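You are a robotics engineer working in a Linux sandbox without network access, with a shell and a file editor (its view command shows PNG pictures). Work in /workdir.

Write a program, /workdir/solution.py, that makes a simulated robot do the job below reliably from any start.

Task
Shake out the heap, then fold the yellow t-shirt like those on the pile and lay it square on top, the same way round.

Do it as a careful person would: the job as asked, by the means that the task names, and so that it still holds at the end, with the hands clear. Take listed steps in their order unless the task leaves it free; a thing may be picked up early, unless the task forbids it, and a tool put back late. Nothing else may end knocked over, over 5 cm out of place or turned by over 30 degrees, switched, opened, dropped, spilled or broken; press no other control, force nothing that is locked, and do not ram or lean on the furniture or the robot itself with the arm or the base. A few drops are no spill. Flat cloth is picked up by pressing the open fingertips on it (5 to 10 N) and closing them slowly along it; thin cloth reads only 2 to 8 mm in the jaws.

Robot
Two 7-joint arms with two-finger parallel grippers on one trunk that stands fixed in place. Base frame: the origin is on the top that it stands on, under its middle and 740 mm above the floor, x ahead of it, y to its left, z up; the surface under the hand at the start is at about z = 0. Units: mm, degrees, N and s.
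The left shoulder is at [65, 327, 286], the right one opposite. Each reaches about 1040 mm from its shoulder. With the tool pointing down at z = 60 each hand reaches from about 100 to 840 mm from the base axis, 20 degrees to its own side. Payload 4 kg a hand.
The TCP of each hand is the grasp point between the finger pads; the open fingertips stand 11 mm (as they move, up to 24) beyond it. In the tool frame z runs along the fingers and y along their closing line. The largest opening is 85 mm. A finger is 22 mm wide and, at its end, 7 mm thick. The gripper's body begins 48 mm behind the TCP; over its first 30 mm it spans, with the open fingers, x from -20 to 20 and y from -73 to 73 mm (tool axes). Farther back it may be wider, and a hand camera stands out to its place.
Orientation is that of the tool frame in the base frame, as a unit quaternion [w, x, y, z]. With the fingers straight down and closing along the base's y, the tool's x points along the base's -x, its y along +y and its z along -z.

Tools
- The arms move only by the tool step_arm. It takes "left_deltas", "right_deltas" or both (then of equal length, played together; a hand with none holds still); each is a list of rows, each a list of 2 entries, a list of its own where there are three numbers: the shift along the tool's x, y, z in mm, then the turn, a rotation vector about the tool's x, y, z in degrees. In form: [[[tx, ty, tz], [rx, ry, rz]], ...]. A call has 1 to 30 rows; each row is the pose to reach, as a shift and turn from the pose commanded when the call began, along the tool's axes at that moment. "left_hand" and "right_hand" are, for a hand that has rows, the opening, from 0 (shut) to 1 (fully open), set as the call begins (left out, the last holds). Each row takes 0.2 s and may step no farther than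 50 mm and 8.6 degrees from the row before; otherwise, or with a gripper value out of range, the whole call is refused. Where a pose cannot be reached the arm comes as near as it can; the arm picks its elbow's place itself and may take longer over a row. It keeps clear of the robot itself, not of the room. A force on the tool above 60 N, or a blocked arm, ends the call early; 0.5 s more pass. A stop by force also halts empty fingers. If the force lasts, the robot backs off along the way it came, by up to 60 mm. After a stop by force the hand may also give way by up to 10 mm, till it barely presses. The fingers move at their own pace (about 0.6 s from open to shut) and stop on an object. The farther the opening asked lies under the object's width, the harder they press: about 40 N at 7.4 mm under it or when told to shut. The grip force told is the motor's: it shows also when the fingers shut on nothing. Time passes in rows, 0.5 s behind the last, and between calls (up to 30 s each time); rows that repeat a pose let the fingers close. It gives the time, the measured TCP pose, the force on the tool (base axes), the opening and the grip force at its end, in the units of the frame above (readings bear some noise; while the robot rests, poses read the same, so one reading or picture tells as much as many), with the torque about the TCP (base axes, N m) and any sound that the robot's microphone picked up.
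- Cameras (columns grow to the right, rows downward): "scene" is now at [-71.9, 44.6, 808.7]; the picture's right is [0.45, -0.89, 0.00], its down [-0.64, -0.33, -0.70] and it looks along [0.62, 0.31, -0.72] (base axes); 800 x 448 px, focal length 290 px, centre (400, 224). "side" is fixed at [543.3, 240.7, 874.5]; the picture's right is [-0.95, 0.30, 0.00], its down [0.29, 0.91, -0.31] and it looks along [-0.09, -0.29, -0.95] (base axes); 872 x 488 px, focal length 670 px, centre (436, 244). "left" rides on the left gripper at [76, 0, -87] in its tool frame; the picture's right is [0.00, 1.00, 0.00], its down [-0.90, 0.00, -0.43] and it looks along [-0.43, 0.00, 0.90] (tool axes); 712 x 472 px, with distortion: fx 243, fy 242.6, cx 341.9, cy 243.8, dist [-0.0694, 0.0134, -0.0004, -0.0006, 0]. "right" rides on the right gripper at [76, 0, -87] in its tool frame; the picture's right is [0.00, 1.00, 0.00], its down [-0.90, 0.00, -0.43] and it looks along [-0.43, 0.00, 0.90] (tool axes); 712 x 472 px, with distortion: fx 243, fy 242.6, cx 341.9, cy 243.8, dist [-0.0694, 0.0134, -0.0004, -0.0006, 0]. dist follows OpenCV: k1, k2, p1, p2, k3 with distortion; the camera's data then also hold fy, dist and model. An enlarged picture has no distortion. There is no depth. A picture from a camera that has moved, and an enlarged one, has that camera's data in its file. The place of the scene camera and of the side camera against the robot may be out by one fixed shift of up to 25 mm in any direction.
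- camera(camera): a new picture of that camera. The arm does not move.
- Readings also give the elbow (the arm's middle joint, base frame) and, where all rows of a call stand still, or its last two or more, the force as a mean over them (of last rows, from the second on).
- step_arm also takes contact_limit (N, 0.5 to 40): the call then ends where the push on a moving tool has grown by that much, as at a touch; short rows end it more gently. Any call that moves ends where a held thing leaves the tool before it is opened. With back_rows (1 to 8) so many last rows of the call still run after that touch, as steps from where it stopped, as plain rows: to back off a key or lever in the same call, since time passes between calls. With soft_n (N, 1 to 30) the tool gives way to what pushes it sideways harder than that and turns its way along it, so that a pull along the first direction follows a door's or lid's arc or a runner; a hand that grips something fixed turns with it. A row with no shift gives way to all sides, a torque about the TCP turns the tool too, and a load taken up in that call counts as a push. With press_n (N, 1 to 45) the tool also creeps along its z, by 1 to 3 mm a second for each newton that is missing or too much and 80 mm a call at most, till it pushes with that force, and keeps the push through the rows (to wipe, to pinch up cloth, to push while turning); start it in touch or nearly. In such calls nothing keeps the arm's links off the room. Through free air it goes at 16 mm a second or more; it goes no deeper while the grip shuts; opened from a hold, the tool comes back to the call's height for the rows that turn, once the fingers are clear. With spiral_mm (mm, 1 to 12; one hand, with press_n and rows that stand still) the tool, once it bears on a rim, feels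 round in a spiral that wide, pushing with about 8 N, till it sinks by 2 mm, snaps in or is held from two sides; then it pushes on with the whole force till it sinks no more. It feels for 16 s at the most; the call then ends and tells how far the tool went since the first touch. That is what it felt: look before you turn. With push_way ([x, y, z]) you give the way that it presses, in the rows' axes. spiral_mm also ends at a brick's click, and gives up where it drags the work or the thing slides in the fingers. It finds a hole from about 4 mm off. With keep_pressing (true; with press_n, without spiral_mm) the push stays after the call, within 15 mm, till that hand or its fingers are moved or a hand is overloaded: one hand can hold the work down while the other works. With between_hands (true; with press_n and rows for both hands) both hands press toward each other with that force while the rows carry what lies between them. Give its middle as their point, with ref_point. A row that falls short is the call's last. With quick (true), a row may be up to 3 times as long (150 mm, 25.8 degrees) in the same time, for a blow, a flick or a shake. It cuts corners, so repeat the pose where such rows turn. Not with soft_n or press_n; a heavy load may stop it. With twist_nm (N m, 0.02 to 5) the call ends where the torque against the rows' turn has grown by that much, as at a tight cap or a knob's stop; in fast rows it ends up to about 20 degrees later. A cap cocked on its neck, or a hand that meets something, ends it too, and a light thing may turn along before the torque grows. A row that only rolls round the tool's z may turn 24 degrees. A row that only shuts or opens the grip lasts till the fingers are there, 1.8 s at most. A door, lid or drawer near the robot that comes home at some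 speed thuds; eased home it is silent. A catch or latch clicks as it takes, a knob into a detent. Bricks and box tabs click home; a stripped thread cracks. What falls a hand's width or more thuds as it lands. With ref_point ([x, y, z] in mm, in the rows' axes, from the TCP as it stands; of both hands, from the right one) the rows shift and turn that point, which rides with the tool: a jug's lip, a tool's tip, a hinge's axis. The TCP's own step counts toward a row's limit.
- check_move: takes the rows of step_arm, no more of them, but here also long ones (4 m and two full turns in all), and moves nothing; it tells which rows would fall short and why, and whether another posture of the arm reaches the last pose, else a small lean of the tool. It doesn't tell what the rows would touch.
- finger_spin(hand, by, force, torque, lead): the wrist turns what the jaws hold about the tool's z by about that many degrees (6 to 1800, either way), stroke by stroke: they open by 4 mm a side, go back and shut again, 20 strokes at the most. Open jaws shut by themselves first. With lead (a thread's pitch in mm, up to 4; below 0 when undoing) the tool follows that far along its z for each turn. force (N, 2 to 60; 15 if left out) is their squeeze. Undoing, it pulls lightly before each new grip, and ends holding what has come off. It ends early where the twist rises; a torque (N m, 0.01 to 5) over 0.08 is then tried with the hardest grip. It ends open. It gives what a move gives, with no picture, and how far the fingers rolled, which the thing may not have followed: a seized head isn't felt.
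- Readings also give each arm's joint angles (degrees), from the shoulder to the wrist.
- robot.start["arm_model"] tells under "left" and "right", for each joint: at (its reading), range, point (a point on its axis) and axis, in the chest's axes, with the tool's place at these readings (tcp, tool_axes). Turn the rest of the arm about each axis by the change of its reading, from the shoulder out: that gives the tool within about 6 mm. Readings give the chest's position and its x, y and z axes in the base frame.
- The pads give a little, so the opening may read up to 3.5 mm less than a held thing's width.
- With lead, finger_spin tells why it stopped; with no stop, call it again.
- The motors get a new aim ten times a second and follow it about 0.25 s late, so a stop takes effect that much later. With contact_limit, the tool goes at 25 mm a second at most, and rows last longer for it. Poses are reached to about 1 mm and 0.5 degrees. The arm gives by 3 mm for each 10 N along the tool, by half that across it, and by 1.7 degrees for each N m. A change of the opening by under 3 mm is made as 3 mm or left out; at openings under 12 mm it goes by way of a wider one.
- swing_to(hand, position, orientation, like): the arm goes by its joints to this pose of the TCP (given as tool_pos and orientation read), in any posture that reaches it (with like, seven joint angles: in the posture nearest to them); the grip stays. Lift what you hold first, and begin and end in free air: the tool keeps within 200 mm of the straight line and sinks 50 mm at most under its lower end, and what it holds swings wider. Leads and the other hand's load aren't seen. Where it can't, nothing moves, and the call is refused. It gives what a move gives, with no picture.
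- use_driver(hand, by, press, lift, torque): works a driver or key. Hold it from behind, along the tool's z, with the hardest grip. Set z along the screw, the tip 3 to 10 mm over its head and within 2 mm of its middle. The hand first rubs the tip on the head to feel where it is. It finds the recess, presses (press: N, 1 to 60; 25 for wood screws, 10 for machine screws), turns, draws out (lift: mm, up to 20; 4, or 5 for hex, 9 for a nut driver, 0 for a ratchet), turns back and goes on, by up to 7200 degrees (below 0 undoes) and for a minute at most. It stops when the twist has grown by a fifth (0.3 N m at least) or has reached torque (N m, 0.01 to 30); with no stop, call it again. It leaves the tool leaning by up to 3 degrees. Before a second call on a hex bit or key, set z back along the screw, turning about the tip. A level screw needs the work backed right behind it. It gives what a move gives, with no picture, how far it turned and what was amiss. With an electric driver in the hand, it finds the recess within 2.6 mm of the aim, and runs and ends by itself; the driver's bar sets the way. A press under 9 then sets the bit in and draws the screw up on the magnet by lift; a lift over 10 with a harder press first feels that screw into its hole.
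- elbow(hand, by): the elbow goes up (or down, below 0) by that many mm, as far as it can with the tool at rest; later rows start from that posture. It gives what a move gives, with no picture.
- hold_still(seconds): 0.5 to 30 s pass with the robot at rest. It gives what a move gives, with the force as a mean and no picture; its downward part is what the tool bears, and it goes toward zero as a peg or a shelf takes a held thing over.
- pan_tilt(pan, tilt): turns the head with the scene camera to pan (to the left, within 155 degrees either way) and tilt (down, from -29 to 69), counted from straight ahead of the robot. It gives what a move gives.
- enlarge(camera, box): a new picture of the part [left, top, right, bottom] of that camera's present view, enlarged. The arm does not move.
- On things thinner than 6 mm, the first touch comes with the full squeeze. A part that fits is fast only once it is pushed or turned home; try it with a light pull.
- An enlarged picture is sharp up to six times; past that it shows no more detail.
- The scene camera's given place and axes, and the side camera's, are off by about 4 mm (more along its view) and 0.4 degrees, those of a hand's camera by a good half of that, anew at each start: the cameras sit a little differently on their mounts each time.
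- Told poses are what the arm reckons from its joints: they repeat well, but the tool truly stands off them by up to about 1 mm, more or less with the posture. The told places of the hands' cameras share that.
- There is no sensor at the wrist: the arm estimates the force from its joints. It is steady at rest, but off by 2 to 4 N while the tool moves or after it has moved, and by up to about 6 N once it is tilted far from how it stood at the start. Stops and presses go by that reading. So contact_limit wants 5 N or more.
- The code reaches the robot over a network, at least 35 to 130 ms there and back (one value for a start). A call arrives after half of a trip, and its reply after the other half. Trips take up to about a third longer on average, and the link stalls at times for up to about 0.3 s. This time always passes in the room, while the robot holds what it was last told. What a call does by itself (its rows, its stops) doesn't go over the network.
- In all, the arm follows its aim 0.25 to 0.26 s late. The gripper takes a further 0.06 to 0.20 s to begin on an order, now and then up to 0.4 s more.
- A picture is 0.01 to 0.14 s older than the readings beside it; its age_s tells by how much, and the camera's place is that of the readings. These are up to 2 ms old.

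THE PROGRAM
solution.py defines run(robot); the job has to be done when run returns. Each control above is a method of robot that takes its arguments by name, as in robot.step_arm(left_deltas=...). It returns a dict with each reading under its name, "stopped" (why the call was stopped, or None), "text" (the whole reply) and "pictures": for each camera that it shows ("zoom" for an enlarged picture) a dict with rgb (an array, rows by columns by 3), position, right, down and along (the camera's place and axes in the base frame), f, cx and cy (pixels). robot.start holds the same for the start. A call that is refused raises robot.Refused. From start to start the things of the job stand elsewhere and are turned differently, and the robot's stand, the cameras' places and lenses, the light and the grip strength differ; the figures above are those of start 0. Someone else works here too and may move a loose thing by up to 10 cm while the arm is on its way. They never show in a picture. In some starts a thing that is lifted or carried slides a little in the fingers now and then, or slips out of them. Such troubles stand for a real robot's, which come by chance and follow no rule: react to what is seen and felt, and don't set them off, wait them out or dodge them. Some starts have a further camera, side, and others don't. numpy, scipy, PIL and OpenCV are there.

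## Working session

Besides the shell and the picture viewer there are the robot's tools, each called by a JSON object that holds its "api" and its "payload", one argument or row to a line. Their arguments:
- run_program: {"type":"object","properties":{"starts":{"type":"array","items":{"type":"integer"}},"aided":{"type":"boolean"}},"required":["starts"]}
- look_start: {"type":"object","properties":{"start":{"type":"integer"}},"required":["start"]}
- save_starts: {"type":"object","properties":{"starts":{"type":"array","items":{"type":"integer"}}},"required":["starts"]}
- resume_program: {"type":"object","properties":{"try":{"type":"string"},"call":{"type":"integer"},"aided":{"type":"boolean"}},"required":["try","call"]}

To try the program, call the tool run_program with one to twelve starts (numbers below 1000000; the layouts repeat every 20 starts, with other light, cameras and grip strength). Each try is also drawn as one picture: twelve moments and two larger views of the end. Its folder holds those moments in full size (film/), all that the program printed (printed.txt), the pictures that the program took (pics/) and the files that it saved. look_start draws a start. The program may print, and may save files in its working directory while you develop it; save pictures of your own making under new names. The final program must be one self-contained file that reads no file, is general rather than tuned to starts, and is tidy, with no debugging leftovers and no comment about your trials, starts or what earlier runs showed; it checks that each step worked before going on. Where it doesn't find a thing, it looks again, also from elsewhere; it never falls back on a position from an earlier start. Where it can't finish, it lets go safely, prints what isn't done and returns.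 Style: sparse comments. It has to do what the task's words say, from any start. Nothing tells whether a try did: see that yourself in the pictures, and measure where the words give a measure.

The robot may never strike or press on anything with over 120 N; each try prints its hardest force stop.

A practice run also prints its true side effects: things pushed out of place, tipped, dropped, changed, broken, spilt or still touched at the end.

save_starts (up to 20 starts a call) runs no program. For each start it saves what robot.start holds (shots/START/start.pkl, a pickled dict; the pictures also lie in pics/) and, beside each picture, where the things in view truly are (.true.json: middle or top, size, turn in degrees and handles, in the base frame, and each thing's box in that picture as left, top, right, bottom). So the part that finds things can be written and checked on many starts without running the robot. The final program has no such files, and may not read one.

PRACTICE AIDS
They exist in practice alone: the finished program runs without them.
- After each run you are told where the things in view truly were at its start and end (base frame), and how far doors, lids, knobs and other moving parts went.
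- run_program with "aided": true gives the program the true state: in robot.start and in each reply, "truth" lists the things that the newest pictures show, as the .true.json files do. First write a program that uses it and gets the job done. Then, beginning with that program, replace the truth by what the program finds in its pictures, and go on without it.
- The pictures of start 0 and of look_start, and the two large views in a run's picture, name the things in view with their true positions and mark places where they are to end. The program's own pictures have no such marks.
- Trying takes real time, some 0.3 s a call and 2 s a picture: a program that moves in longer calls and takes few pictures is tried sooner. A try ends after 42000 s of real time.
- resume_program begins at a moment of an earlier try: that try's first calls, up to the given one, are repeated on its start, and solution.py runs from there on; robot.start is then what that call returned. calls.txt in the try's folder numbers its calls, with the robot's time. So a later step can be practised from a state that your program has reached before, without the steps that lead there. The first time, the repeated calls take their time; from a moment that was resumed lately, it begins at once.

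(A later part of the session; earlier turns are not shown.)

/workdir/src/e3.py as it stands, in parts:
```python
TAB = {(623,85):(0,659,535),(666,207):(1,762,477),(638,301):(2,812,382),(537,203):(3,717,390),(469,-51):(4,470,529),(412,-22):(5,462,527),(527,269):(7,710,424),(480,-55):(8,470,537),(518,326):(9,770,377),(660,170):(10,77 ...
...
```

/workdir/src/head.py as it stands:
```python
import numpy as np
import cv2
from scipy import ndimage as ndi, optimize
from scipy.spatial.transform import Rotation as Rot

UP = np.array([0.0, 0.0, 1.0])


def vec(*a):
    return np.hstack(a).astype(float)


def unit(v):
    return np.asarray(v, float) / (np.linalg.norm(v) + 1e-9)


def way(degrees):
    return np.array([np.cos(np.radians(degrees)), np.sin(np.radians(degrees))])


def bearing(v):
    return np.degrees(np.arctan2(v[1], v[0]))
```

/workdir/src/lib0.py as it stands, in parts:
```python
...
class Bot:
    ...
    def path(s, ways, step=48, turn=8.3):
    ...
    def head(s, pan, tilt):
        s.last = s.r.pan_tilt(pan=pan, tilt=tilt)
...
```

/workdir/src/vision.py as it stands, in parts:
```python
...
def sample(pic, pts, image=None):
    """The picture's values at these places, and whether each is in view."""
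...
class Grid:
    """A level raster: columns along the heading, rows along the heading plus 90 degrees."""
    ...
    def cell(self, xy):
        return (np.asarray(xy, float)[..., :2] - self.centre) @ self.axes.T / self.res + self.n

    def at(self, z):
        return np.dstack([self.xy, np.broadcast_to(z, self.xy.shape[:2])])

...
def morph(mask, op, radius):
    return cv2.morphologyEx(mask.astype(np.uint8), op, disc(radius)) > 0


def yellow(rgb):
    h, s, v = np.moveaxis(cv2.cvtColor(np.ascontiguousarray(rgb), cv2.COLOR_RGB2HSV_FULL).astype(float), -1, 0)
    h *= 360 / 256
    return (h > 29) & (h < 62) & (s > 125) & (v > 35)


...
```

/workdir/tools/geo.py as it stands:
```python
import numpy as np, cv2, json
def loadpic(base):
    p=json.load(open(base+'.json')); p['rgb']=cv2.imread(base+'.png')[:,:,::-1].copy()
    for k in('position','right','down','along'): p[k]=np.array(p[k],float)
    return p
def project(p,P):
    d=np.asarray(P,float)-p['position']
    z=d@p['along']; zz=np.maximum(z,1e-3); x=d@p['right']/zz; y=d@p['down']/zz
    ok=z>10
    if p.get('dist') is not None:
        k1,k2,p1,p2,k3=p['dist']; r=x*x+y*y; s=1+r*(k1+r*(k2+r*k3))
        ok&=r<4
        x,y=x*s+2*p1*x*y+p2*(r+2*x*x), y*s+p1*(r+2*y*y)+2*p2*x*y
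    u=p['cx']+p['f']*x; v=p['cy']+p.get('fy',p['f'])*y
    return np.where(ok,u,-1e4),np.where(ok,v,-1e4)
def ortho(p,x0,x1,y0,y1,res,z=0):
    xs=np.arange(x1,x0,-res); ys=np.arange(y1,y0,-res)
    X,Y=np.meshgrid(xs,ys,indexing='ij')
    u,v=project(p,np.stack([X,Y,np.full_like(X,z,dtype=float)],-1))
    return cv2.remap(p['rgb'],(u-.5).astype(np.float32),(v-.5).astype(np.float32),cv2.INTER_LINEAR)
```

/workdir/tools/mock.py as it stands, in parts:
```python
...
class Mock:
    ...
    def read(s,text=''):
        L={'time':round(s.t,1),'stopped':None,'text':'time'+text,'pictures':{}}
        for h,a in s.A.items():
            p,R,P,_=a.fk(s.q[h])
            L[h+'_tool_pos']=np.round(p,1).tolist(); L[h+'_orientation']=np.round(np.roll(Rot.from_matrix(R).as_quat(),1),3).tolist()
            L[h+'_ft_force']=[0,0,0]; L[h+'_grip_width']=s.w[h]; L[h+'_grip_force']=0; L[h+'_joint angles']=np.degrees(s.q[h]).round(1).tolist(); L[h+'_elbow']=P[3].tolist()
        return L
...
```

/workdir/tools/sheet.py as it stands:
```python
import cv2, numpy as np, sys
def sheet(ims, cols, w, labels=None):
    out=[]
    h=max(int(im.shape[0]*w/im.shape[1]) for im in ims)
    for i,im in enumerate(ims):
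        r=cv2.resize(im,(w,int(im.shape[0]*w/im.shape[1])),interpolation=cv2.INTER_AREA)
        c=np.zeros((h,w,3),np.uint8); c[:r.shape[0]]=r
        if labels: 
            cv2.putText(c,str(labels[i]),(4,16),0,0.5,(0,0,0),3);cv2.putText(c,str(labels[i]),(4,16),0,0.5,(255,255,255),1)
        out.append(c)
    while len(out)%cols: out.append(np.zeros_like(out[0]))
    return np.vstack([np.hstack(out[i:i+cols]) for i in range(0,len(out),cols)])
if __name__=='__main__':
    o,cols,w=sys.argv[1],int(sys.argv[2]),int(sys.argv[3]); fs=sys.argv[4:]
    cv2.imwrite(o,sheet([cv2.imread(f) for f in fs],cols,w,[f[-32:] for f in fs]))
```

View /workdir/v/a.png

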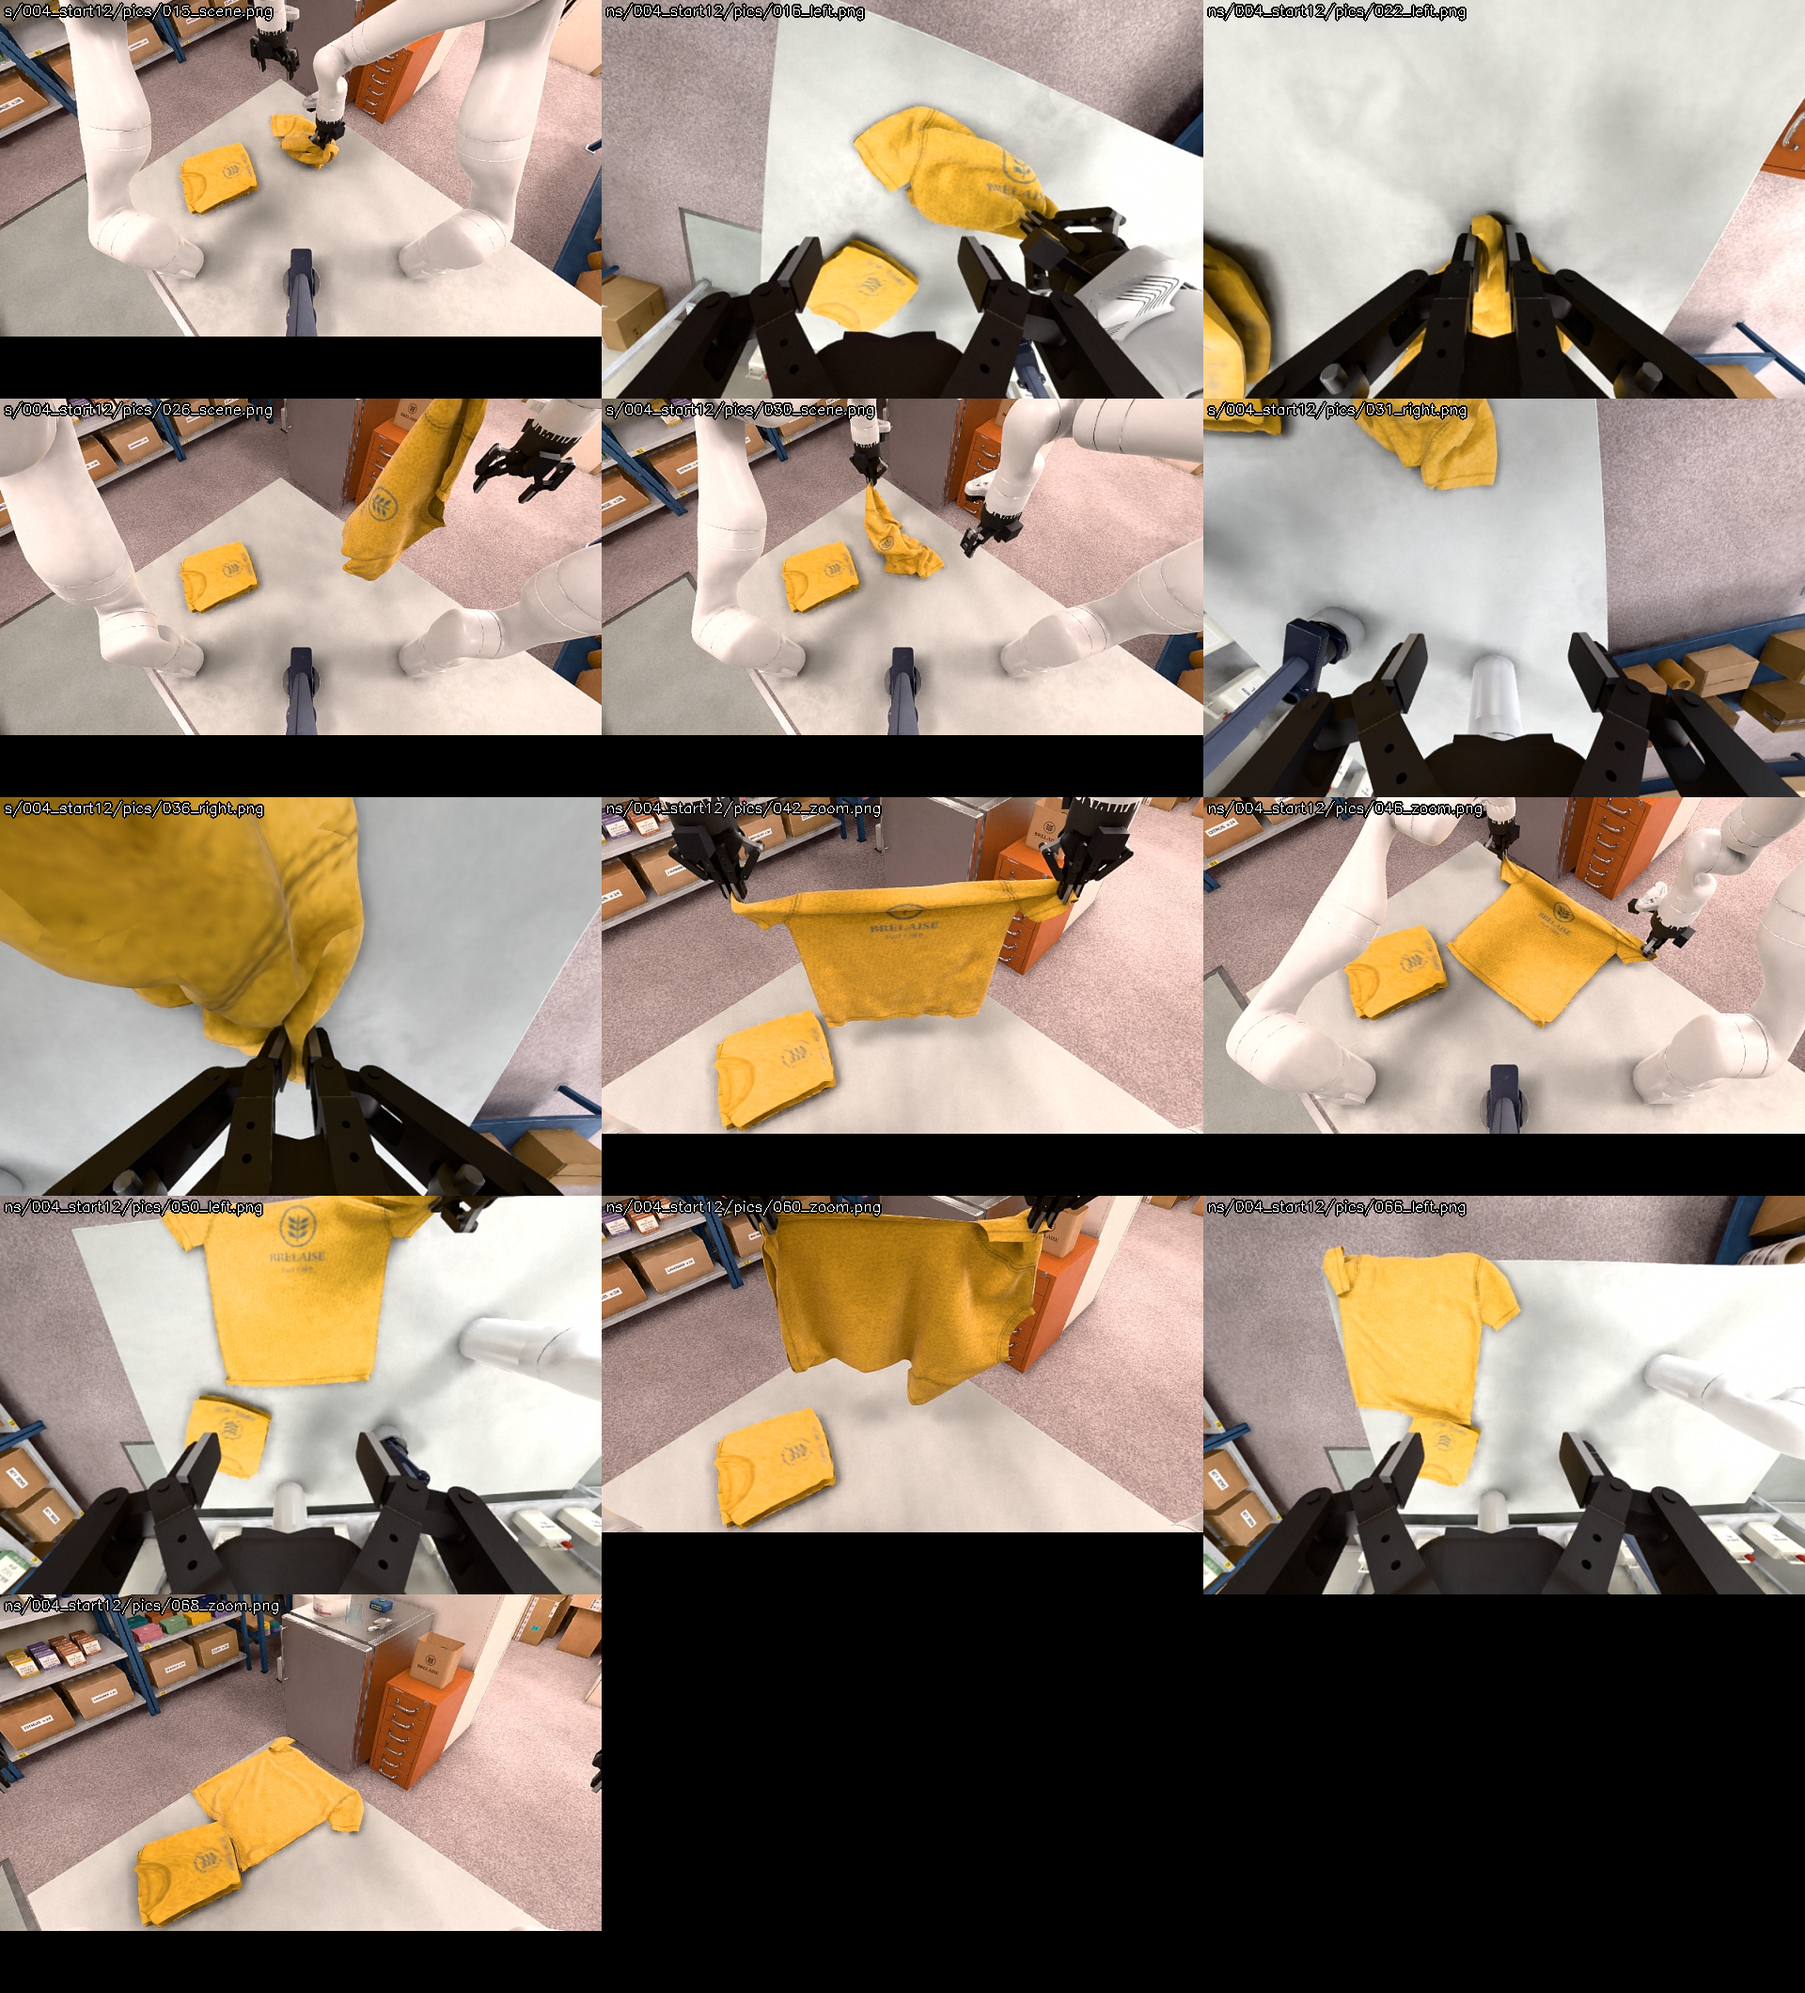

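```bash
cd /workdir; cat > tools/env.py <<'E'
import sys,pickle,json,time,glob,re; sys.path.insert(0,'/workdir/tools')
from sheet import sheet
from geo import loadpic
exec(open('/workdir/src/head.py').read()+open('/workdir/src/vision.py').read())
np.set_printoptions(precision=0, suppress=True, linewidth=200)
def top(pic,g,z=3):
    rgb,seen=sample(pic,g.at(z)); rgb[~seen]=0; return rgb[:,:,::-1].copy()
E
python3 - <<'E'
exec(open('tools/env.py').read())
ims=[]
for f,c in (('004_start12/pics/050_left',(450,-100)),('004_start12/pics/066_left',(600,80)),('004_start1/pics/066_left',(620,160))):
    try: p=loadpic('runs/'+f)
    except Exception as e: print(e); continue
    g=Grid(c,350,1,-45); o=top(p,g)
    for k in range(0,701,50): o[k,::4]=(255,0,0); o[::4,k]=(255,0,0)
    ims.append(o)
cv2.imwrite('v/a.png',np.hstack(ims))
ims=[];lb=[]
for i in (0,1,2,3,7,9,10,11,13,15,18):
    fs=sorted(glob.glob(f'runs/004_start{i}/pics/*.png'))[7:]
    for k in (1,5,7,8): ims.append(cv2.imread(fs[k])); lb.append(f'{i} '+fs[k][-12:-4])
cv2.imwrite('v/b.png',sheet(ims,8,250,lb))
E
for i in 0 1 2 3 7 9 10 11 13 15 18; do echo "== $i"; grep -E "^  #(13|21|25|34) |^tail|SPAN|HELD" runs/004_start$i/printed.txt | head -8| sed 's/camera//; s/np.float64//g' | cut -c1-120; done
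```

```text
== 0
  #13  left truth [[485, 69, 2], [491, -42, 24], [430, -18, 1], [584, 134, 14]] [512, -50, 2] 0.26 120.0
tail [586. 132.] [576. 112.]
  #21  scene truth [[299, -278, 296], [311, -128, 118], [344, -185, 164], [308, -225, 683]] [267, -261, 413] 0.11 683.0
  #25  right truth [[519, 10, 1], [361, -29, 1], [408, -25, 1], [618, 98, 192]] [507, 57, 13] 0.24 202.0
tail [ 353. -127.] [ 365. -109.]
SPAN 499.5009809800177 0.8000000000000007
  #34 enlarge scene truth [[377, -15, 222], [427, -266, 320], [414, -198, 251], [425, 260, 442]] [394, 56, 288] 0.14 452
HELD {'left': 3, 'right': 1} [(28.449780315496273), (94.83338019916827)]
== 1
  #13  right truth [[414, 30, 1], [339, -21, 2], [294, -91, 1], [370, -54, 1]] [301, -78, 23] 0.21 109.0
tail [281. -91.] [302. -82.]
  #21  scene truth [[645, 216, 237], [652, 150, 346], [599, 192, 647], [633, 159, 432]] [594, 183, 668] 0.08 696.0
  #25  left truth [[502, 84, 2], [422, -24, 1], [293, -111, 167], [361, -70, 1]] [305, -106, 188] 0.23 194.0
tail [530. 103.] [511.  93.]
SPAN 496.70394602821506 0.8999999999999986
  #34 enlarge scene truth [[387, 346, 421], [383, 174, 258], [385, -146, 420], [401, 42, 258]] [399, -150, 441] 0.16 449
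HELD {'left': 0, 'right': 2} [(31.201602522947454), (33.13502678435615)]
== 2
  #13  right truth [[301, 89, 2], [358, 33, 25], [202, 63, 1], [359, -23, 3]] [189, -2, 12] 0.24 117.0
tail [210. -49.] [228. -36.]
  #21  scene truth [[557, 241, 252], [491, 278, 236], [552, 218, 525], [576, 204, 495]] [525, 266, 638] 0.07 685.0
  #25  left truth [[428, 129, 2], [392, 158, 2], [262, -44, 17], [303, -41, 1]] [219, -41, 164] 0.23 206.0
tail [461. 148.] [442. 137.]
SPAN 720.4001388117579 0.4999999999999998
  #34 enlarge scene truth [[474, -257, -16], [422, -257, -33], [399, -298, 263], [397, -319, 238]] [385, -254, 416] 0.07
HELD {'left': 0, 'right': 2} [(641.263073940797), (102.85664781626903)]
== 3
  #13  left truth [[437, 219, 2], [453, 130, 51], [393, 139, 1], [566, 290, 9]] [457, 99, 1] 0.24 123.0
tail [563. 292.] [551. 274.]
  #21  scene truth [[256, -98, 285], [333, 45, 119], [249, -21, 154], [261, -57, 681]] [233, -82, 399] 0.13 681.0
  #25  right truth [[445, 134, 1], [362, 128, 2], [340, 73, 1], [576, 262, 188]] [472, 183, 23] 0.26 190.0
tail [308.  25.] [324.  40.]
SPAN 491.11658493681523 -3.900000000000002
  #34 enlarge scene truth [[387, 195, 128], [393, -125, 159], [403, -136, 400], [426, 345, 441]] [402, 103, 324] 0.12 44
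HELD {'left': 3, 'right': 2} [(28.307066255618967), (55.501351334899944)]
== 7
  #13  left truth [[442, 181, 2], [460, 122, 39], [399, 93, 1], [601, 248, 3]] [450, 50, 3] 0.24 130.0
tail [599. 258.] [583. 243.]
  #21  scene truth [[202, -95, 290], [363, -78, 117], [260, -39, 150], [282, -81, 665]] [204, -77, 402] 0.13 679.0
  #25  right truth [[479, 67, 16], [432, 62, 2], [351, 65, 1], [588, 240, 179]] [501, 146, 27] 0.25 191.0
tail [326.  27.] [331.  48.]
SPAN 513.1022705075471 6.800000000000002
  #34 enlarge scene truth [[384, 234, 110], [414, -83, 123], [421, -148, 416], [414, 356, 428]] [439, 108, 360] 0.17 443
HELD {'left': 3, 'right': 2} [(26.871174146285473), (43.88633044582334)]
== 9
  #13  left truth [[422, 227, 2], [421, 150, 11], [351, 119, 1], [579, 214, 1]] [393, 67, 2] 0.24 132.0
tail [582. 221.] [562. 212.]
  #21  scene truth [[145, -25, 317], [286, -65, 132], [232, 7, 168], [248, -46, 660]] [193, -19, 405] 0.13 677.0
  #25  right truth [[390, 106, 17], [365, 77, 2], [313, 111, 1], [555, 273, 174]] [431, 187, 56] 0.24 192.0
tail [299.  94.] [310. 113.]
SPAN 489.8042466128688 -1.8000000000000007
  #34 enlarge scene truth [[356, 237, 121], [374, -55, 119], [391, -152, 416], [411, 343, 425]] [451, 102, 392] 0.18 444
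HELD {'left': 3, 'right': 2} [(28.56186268435586), (39.62953444086872)]
== 10
  #13  left truth [[477, 135, 2], [490, 79, 30], [431, 33, 1], [627, 225, 9]] [502, 34, 1] 0.25 134.0
tail [626. 227.] [614. 209.]
  #21  scene truth [[359, -113, 281], [338, -22, 112], [317, -83, 151], [317, -110, 681]] [338, -139, 400] 0.12 681.0
  #25  right truth [[465, 90, 9], [412, 65, 2], [390, 27, 1], [628, 200, 200]] [509, 151, 28] 0.24 205.0
tail [319.  32.] [337.  44.]
SPAN 550.9026320503469 -16.1
  #34 enlarge scene truth [[377, 478, 71], [365, 325, 49], [377, 352, 48], [417, 374, 450]] [410, 440, 189] 0.13 455.0
HELD {'left': 3, 'right': 3} [(16.57136083730001), (552.7490298498949)]
== 11
  #13  left truth [[491, 193, 2], [470, 115, 24], [411, 130, 1], [616, 161, 1]] [404, 53, 1] 0.23 125.0
tail [627. 167.] [606. 160.]
  #21  scene truth [[218, -123, 304], [293, -91, 124], [196, -66, 160], [282, -73, 667]] [217, -107, 403] 0.13 679.0
  #25  right truth [[401, 79, 19], [383, 33, 2], [334, 59, 1], [586, 237, 185]] [453, 125, 57] 0.25 194.0
tail [327.  57.] [342.  73.]
SPAN 495.40376462033464 1.1999999999999957
  #34 enlarge scene truth [[369, 221, 129], [381, -89, 133], [382, -147, 430], [402, 349, 435]] [429, 88, 360] 0.15 450.
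HELD {'left': 3, 'right': 2} [(16.293250136176038), (25.667683962523764)]
== 13
  #13  left truth [[460, 172, 2], [471, 121, 18], [403, 87, 1], [612, 242, 6]] [475, 63, 1] 0.25 120.0
tail [614. 247.] [600. 230.]
  #21  scene truth [[339, -131, 286], [310, -84, 105], [185, -122, 152], [289, -90, 672]] [272, -166, 404] 0.13 675.0
  #25  right truth [[463, 156, 1], [410, 60, 1], [356, -29, 1], [603, 234, 184]] [532, 87, 2] 0.28 190.0
tail [343. -32.] [350. -12.]
SPAN 518.9028714509103 7.300000000000001
  #34 enlarge scene truth [[377, 240, 107], [413, -80, 119], [390, -160, 425], [419, 358, 435]] [429, 98, 358] 0.16 444.
HELD {'left': 3, 'right': 2} [(24.707286374670936), (27.413500323745595)]
== 15
  #13  left truth [[472, 59, 2], [482, -17, 43], [475, -9, 1], [579, 128, 10]] [550, -36, 2] 0.23 112.0
tail [576. 129.] [567. 110.]
  #21  scene truth [[245, -234, 279], [353, -174, 110], [237, -248, 155], [296, -225, 680]] [337, -262, 400] 0.12 680.0
  #25  right truth [[436, -49, 2], [405, -46, 1], [427, -149, 1], [612, 95, 189]] [504, 59, 4] 0.26 193.0
tail [293. -94.] [309. -79.]
SPAN 496.81539831208937 1.3999999999999986
  #34 enlarge scene truth [[358, -21, 226], [382, -204, 371], [385, -217, 256], [423, 249, 440]] [396, 40, 283] 0.15 444
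HELD {'left': 3, 'right': 1} [(25.321137415211048), (102.37475274695416)]
== 18
  #13  left truth [[421, 213, 2], [442, 143, 32], [399, 153, 1], [569, 288, 13]] [467, 109, 2] 0.25 123.0
tail [569. 290.] [557. 272.]
  #21  scene truth [[343, -22, 290], [293, 7, 115], [209, -61, 156], [256, -59, 671]] [289, -99, 416] 0.12 672.0
  #25  right truth [[401, 224, 2], [307, 76, 2], [367, 30, 1], [571, 273, 189]] [529, 172, 7] 0.28 201.0
tail [348.  -3.] [358.  16.]
SPAN 502.9165636564379 4.100000000000001
  #34 enlarge scene truth [[375, 205, 133], [406, -109, 160], [417, -148, 420], [424, 354, 437]] [404, 111, 350] 0.12 46
HELD {'left': 3, 'right': 2} [(28.13307661810205), (36.569249377038076)]
```

View /workdir/v/a.png

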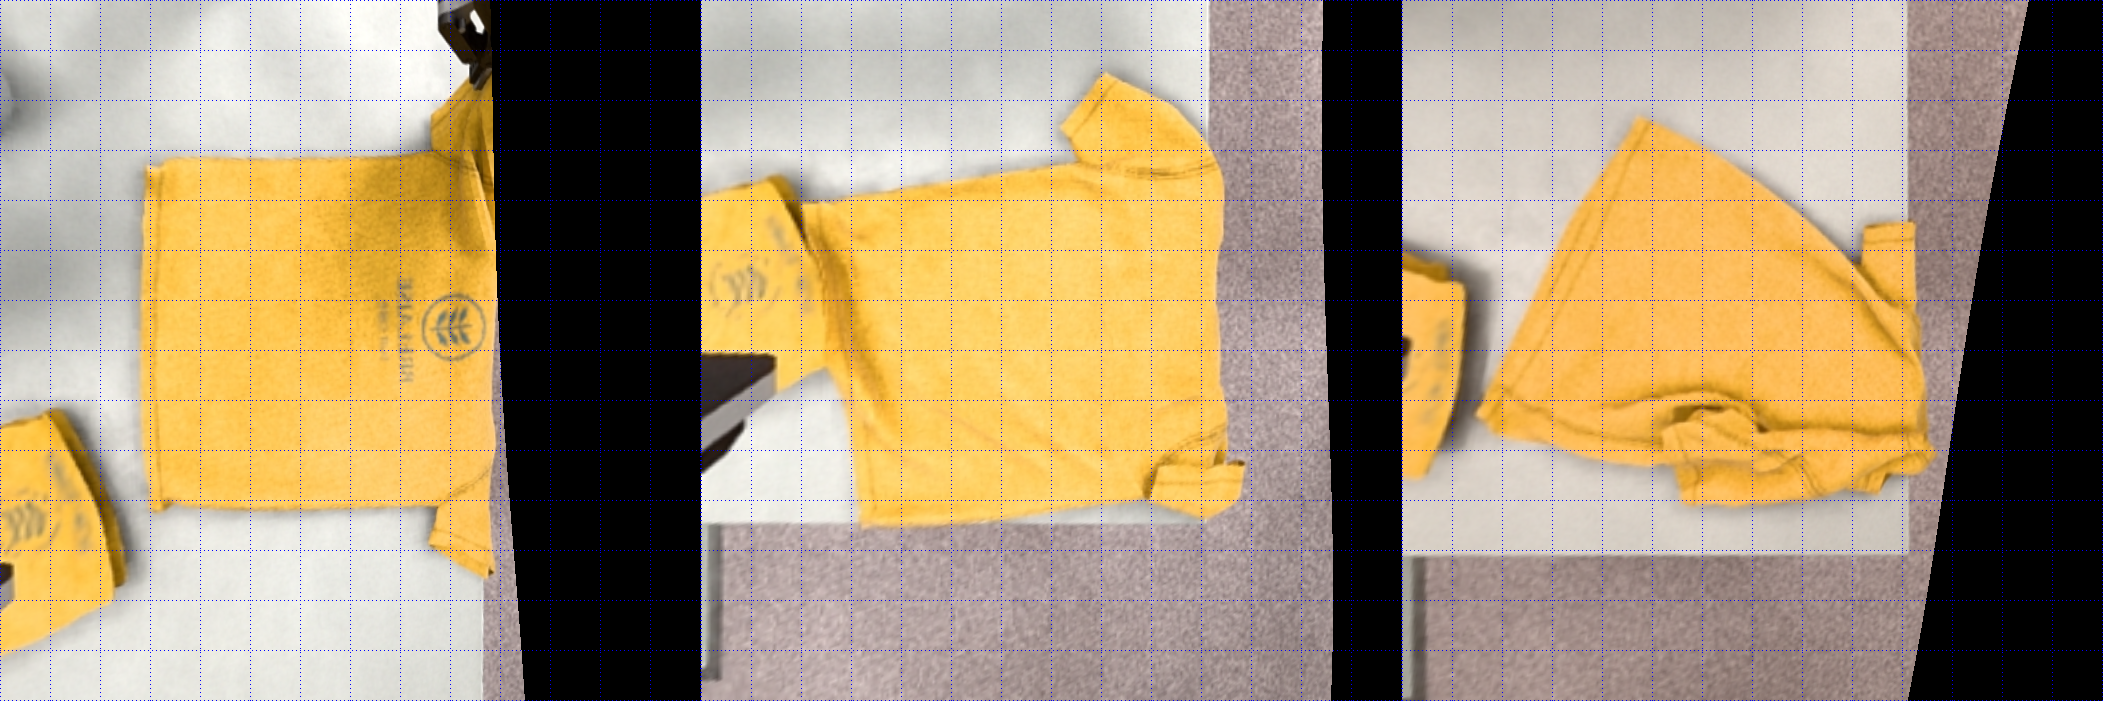

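View /workdir/v/b.png

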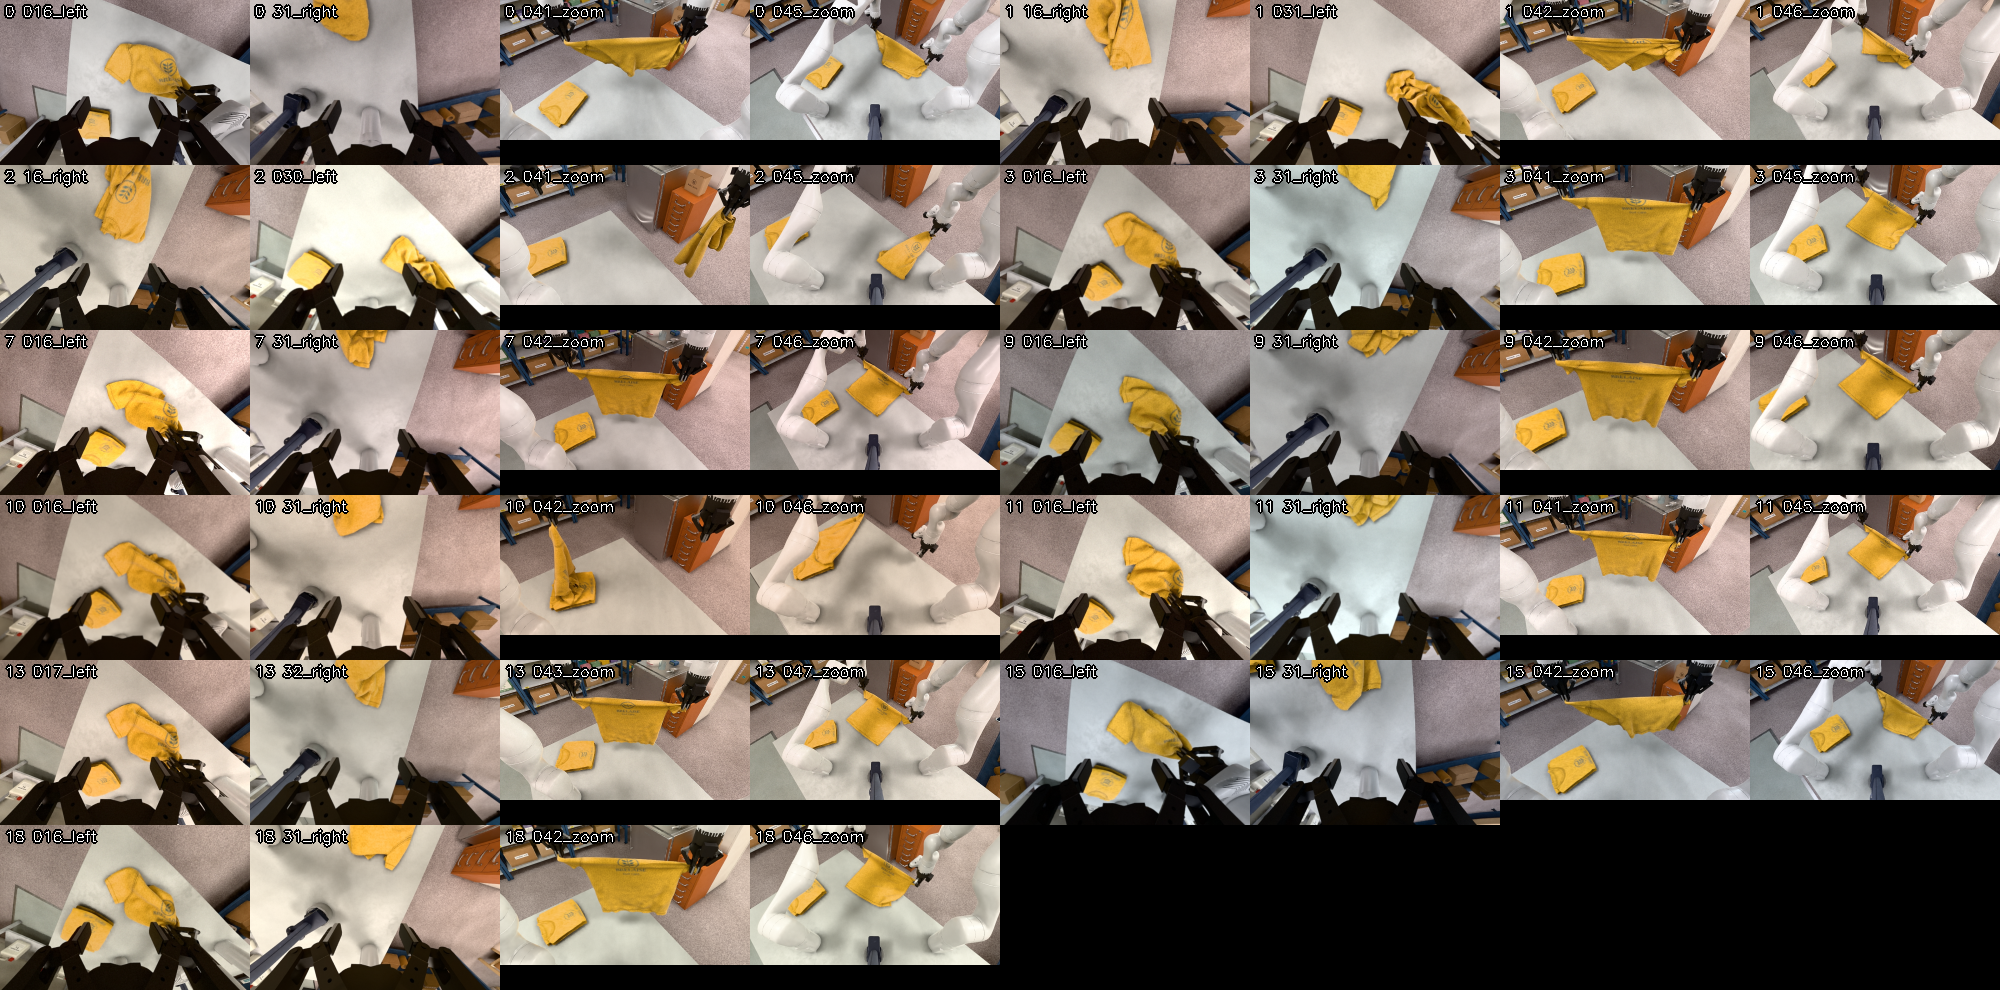

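```bash
cd /workdir
python3 - <<'E'
import re
s=open('src/vision.py').read()
s=s[:s.index('def yellow(')]
s+='''def hsv(rgb):
    return np.moveaxis(cv2.cvtColor(rgb.astype(np.float32) / 255, cv2.COLOR_RGB2HSV), -1, 0)


def yellow(rgb):
    hue, saturation, value = hsv(rgb)
    return (hue > 27) & (hue < 64) & (saturation > .4) & (value > .12)


def own_gripper(pic):
    """Pixels of a hand camera's picture that its gripper covers."""
    rows, cols = pic['rgb'].shape[:2]
    if pic.get('dist') is None:
        return np.zeros((rows, cols), bool)
    x, y = np.meshgrid((np.arange(cols) - pic['cx']) / pic['f'], (np.arange(rows) - pic['cy']) / pic['f'])
    fingers = (np.abs(x) > .28 - .25 * (y - .1)) & (np.abs(x) < .52 + 1.6 * (y - .1)) & (y > .08)
    return fingers | (y > .55)


def look_down(pic, grid, z):
    """The picture laid on a level at height z, and where it shows that level."""
    rgb, seen = sample(pic, grid.at(z))
    hidden, _ = sample(pic, grid.at(z), own_gripper(pic).astype(np.uint8))
    return rgb, seen & (hidden == 0)


def find_table(pics):
    """The table's outline as four (outward normal, offset) pairs."""
    grid = Grid((250, 0), 1000, 5)
    near = np.linalg.norm(grid.xy - (220, 0), axis=2) < 220
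    votes = weight = 0
    for pic in pics:
        rgb, seen = look_down(pic, grid, 0)
        log = np.log(pic['rgb'].astype(np.float32) + 10)
        grey = log.mean(2)
        grain = cv2.medianBlur(np.abs(cv2.GaussianBlur(grey, (0, 0), .7) - cv2.GaussianBlur(grey, (0, 0), 2)), 5)
        tone = np.dstack([cv2.GaussianBlur(log - grey[..., None], (0, 0), 1.2), grey * .06, np.minimum(grain, .02) * 3])
        tone = np.dstack([sample(pic, grid.at(0), tone[..., i].copy())[0] for i in range(5)])
        cloth = morph(yellow(rgb), cv2.MORPH_DILATE, 2)
        if (near & seen & ~cloth).sum() < 300:
            continue
        apart = np.linalg.norm(tone - np.median(tone[near & seen & ~cloth], axis=0), axis=2)
        trust = (seen & ~cloth) * (1.0 if pic.get('dist') is not None else .4)
        votes, weight = votes + trust * np.clip(2 - apart / .03, 0, 1), weight + trust
    known = weight > 0
    places, top = grid.xy[known], (votes / np.maximum(weight, 1e-6))[known] - .5

    def outline(heading):
        normals = np.array([way(heading + 90 * k) for k in range(4)])
        reach = places @ normals.T
        offsets, total = np.full(4, 200.0), 0
        for k in list(range(4)) * 3:
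            within = (np.delete(reach < offsets, k, 1)).all(1)
            gain = np.cumsum(np.bincount(((reach[within, k] + 2000) / 4).astype(int), top[within], 1000))
            offsets[k], total = (550 + gain[550:].argmax() + 1) * 4 - 2000, gain[550:].max()
        return total, heading, list(zip(normals, offsets))

    heading = max((outline(a) for a in np.arange(0, 90, 5.0)), key=lambda o: o[0])[1]
    return max((outline(heading + d) for d in np.arange(-3, 3.1, .75)), key=lambda o: o[0])[2]
'''
open('src/vision.py','w').write(s)
E
cat > tools/t_table.py <<'E'
exec(open('tools/env.py').read())
ims=[]
for d in sys.argv[1:]:
    fs=sorted(glob.glob(f'{d}/pics/*.png'))[4:7]
    pics=[loadpic(f[:-4]) for f in fs]
    t=time.time(); tb=find_table(pics)
    print(d,[(round(bearing(n),1),round(o)) for n,o in tb],round(time.time()-t,1))
    g=Grid((250,0),900,4,90)
    for p in pics[1:]:
        o,seen=look_down(p,g,0); o=o[:,:,::-1].copy(); o[~seen]//=3
        for n,d_ in tb:
            a=g.cell(n*d_+3000*np.array([-n[1],n[0]])).astype(int); b=g.cell(n*d_-3000*np.array([-n[1],n[0]])).astype(int)
            cv2.line(o,tuple(a),tuple(b),(0,0,255),1)
        ims.append(o[:,::-1])
cv2.imwrite('v/a.png',sheet(ims[:12],6,300))
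E
python3 tools/t_table.py runs/004_start*
```

```text
runs/004_start0 [(np.float64(45.0), 656), (np.float64(135.0), 592), (np.float64(-135.0), 984), (np.float64(-45.0), 528)] 1.3
runs/004_start1 [(np.float64(45.0), 756), (np.float64(135.0), 640), (np.float64(-135.0), 980), (np.float64(-45.0), 472)] 1.3
runs/004_start10 [(np.float64(45.0), 764), (np.float64(135.0), 528), (np.float64(-135.0), 980), (np.float64(-45.0), 480)] 1.1
runs/004_start11 [(np.float64(45.8), 716), (np.float64(135.8), 668), (np.float64(-134.3), 720), (np.float64(-44.3), 432)] 1.2
runs/004_start12 [(np.float64(45.8), 652), (np.float64(135.8), 596), (np.float64(-134.3), 996), (np.float64(-44.3), 524)] 1.3
runs/004_start13 [(np.float64(45.8), 708), (np.float64(135.8), 660), (np.float64(-134.3), 688), (np.float64(-44.3), 432)] 1.2
runs/004_start15 [(np.float64(45.8), 656), (np.float64(135.8), 596), (np.float64(-134.3), 988), (np.float64(-44.3), 544)] 1.3
runs/004_start18 [(np.float64(45.0), 704), (np.float64(135.0), 536), (np.float64(-135.0), 672), (np.float64(-45.0), 372)] 1.2
runs/004_start2 [(np.float64(45.0), 804), (np.float64(135.0), 540), (np.float64(-135.0), 580), (np.float64(-45.0), 384)] 1.2
runs/004_start3 [(np.float64(45.8), 708), (np.float64(135.8), 532), (np.float64(-134.3), 684), (np.float64(-44.3), 384)] 1.3
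runs/004_start7 [(np.float64(45.8), 704), (np.float64(135.8), 652), (np.float64(-134.3), 696), (np.float64(-44.3), 420)] 1.3
runs/004_start9 [(np.float64(45.0), 768), (np.float64(135.0), 512), (np.float64(-135.0), 640), (np.float64(-45.0), 372)] 1.3
```

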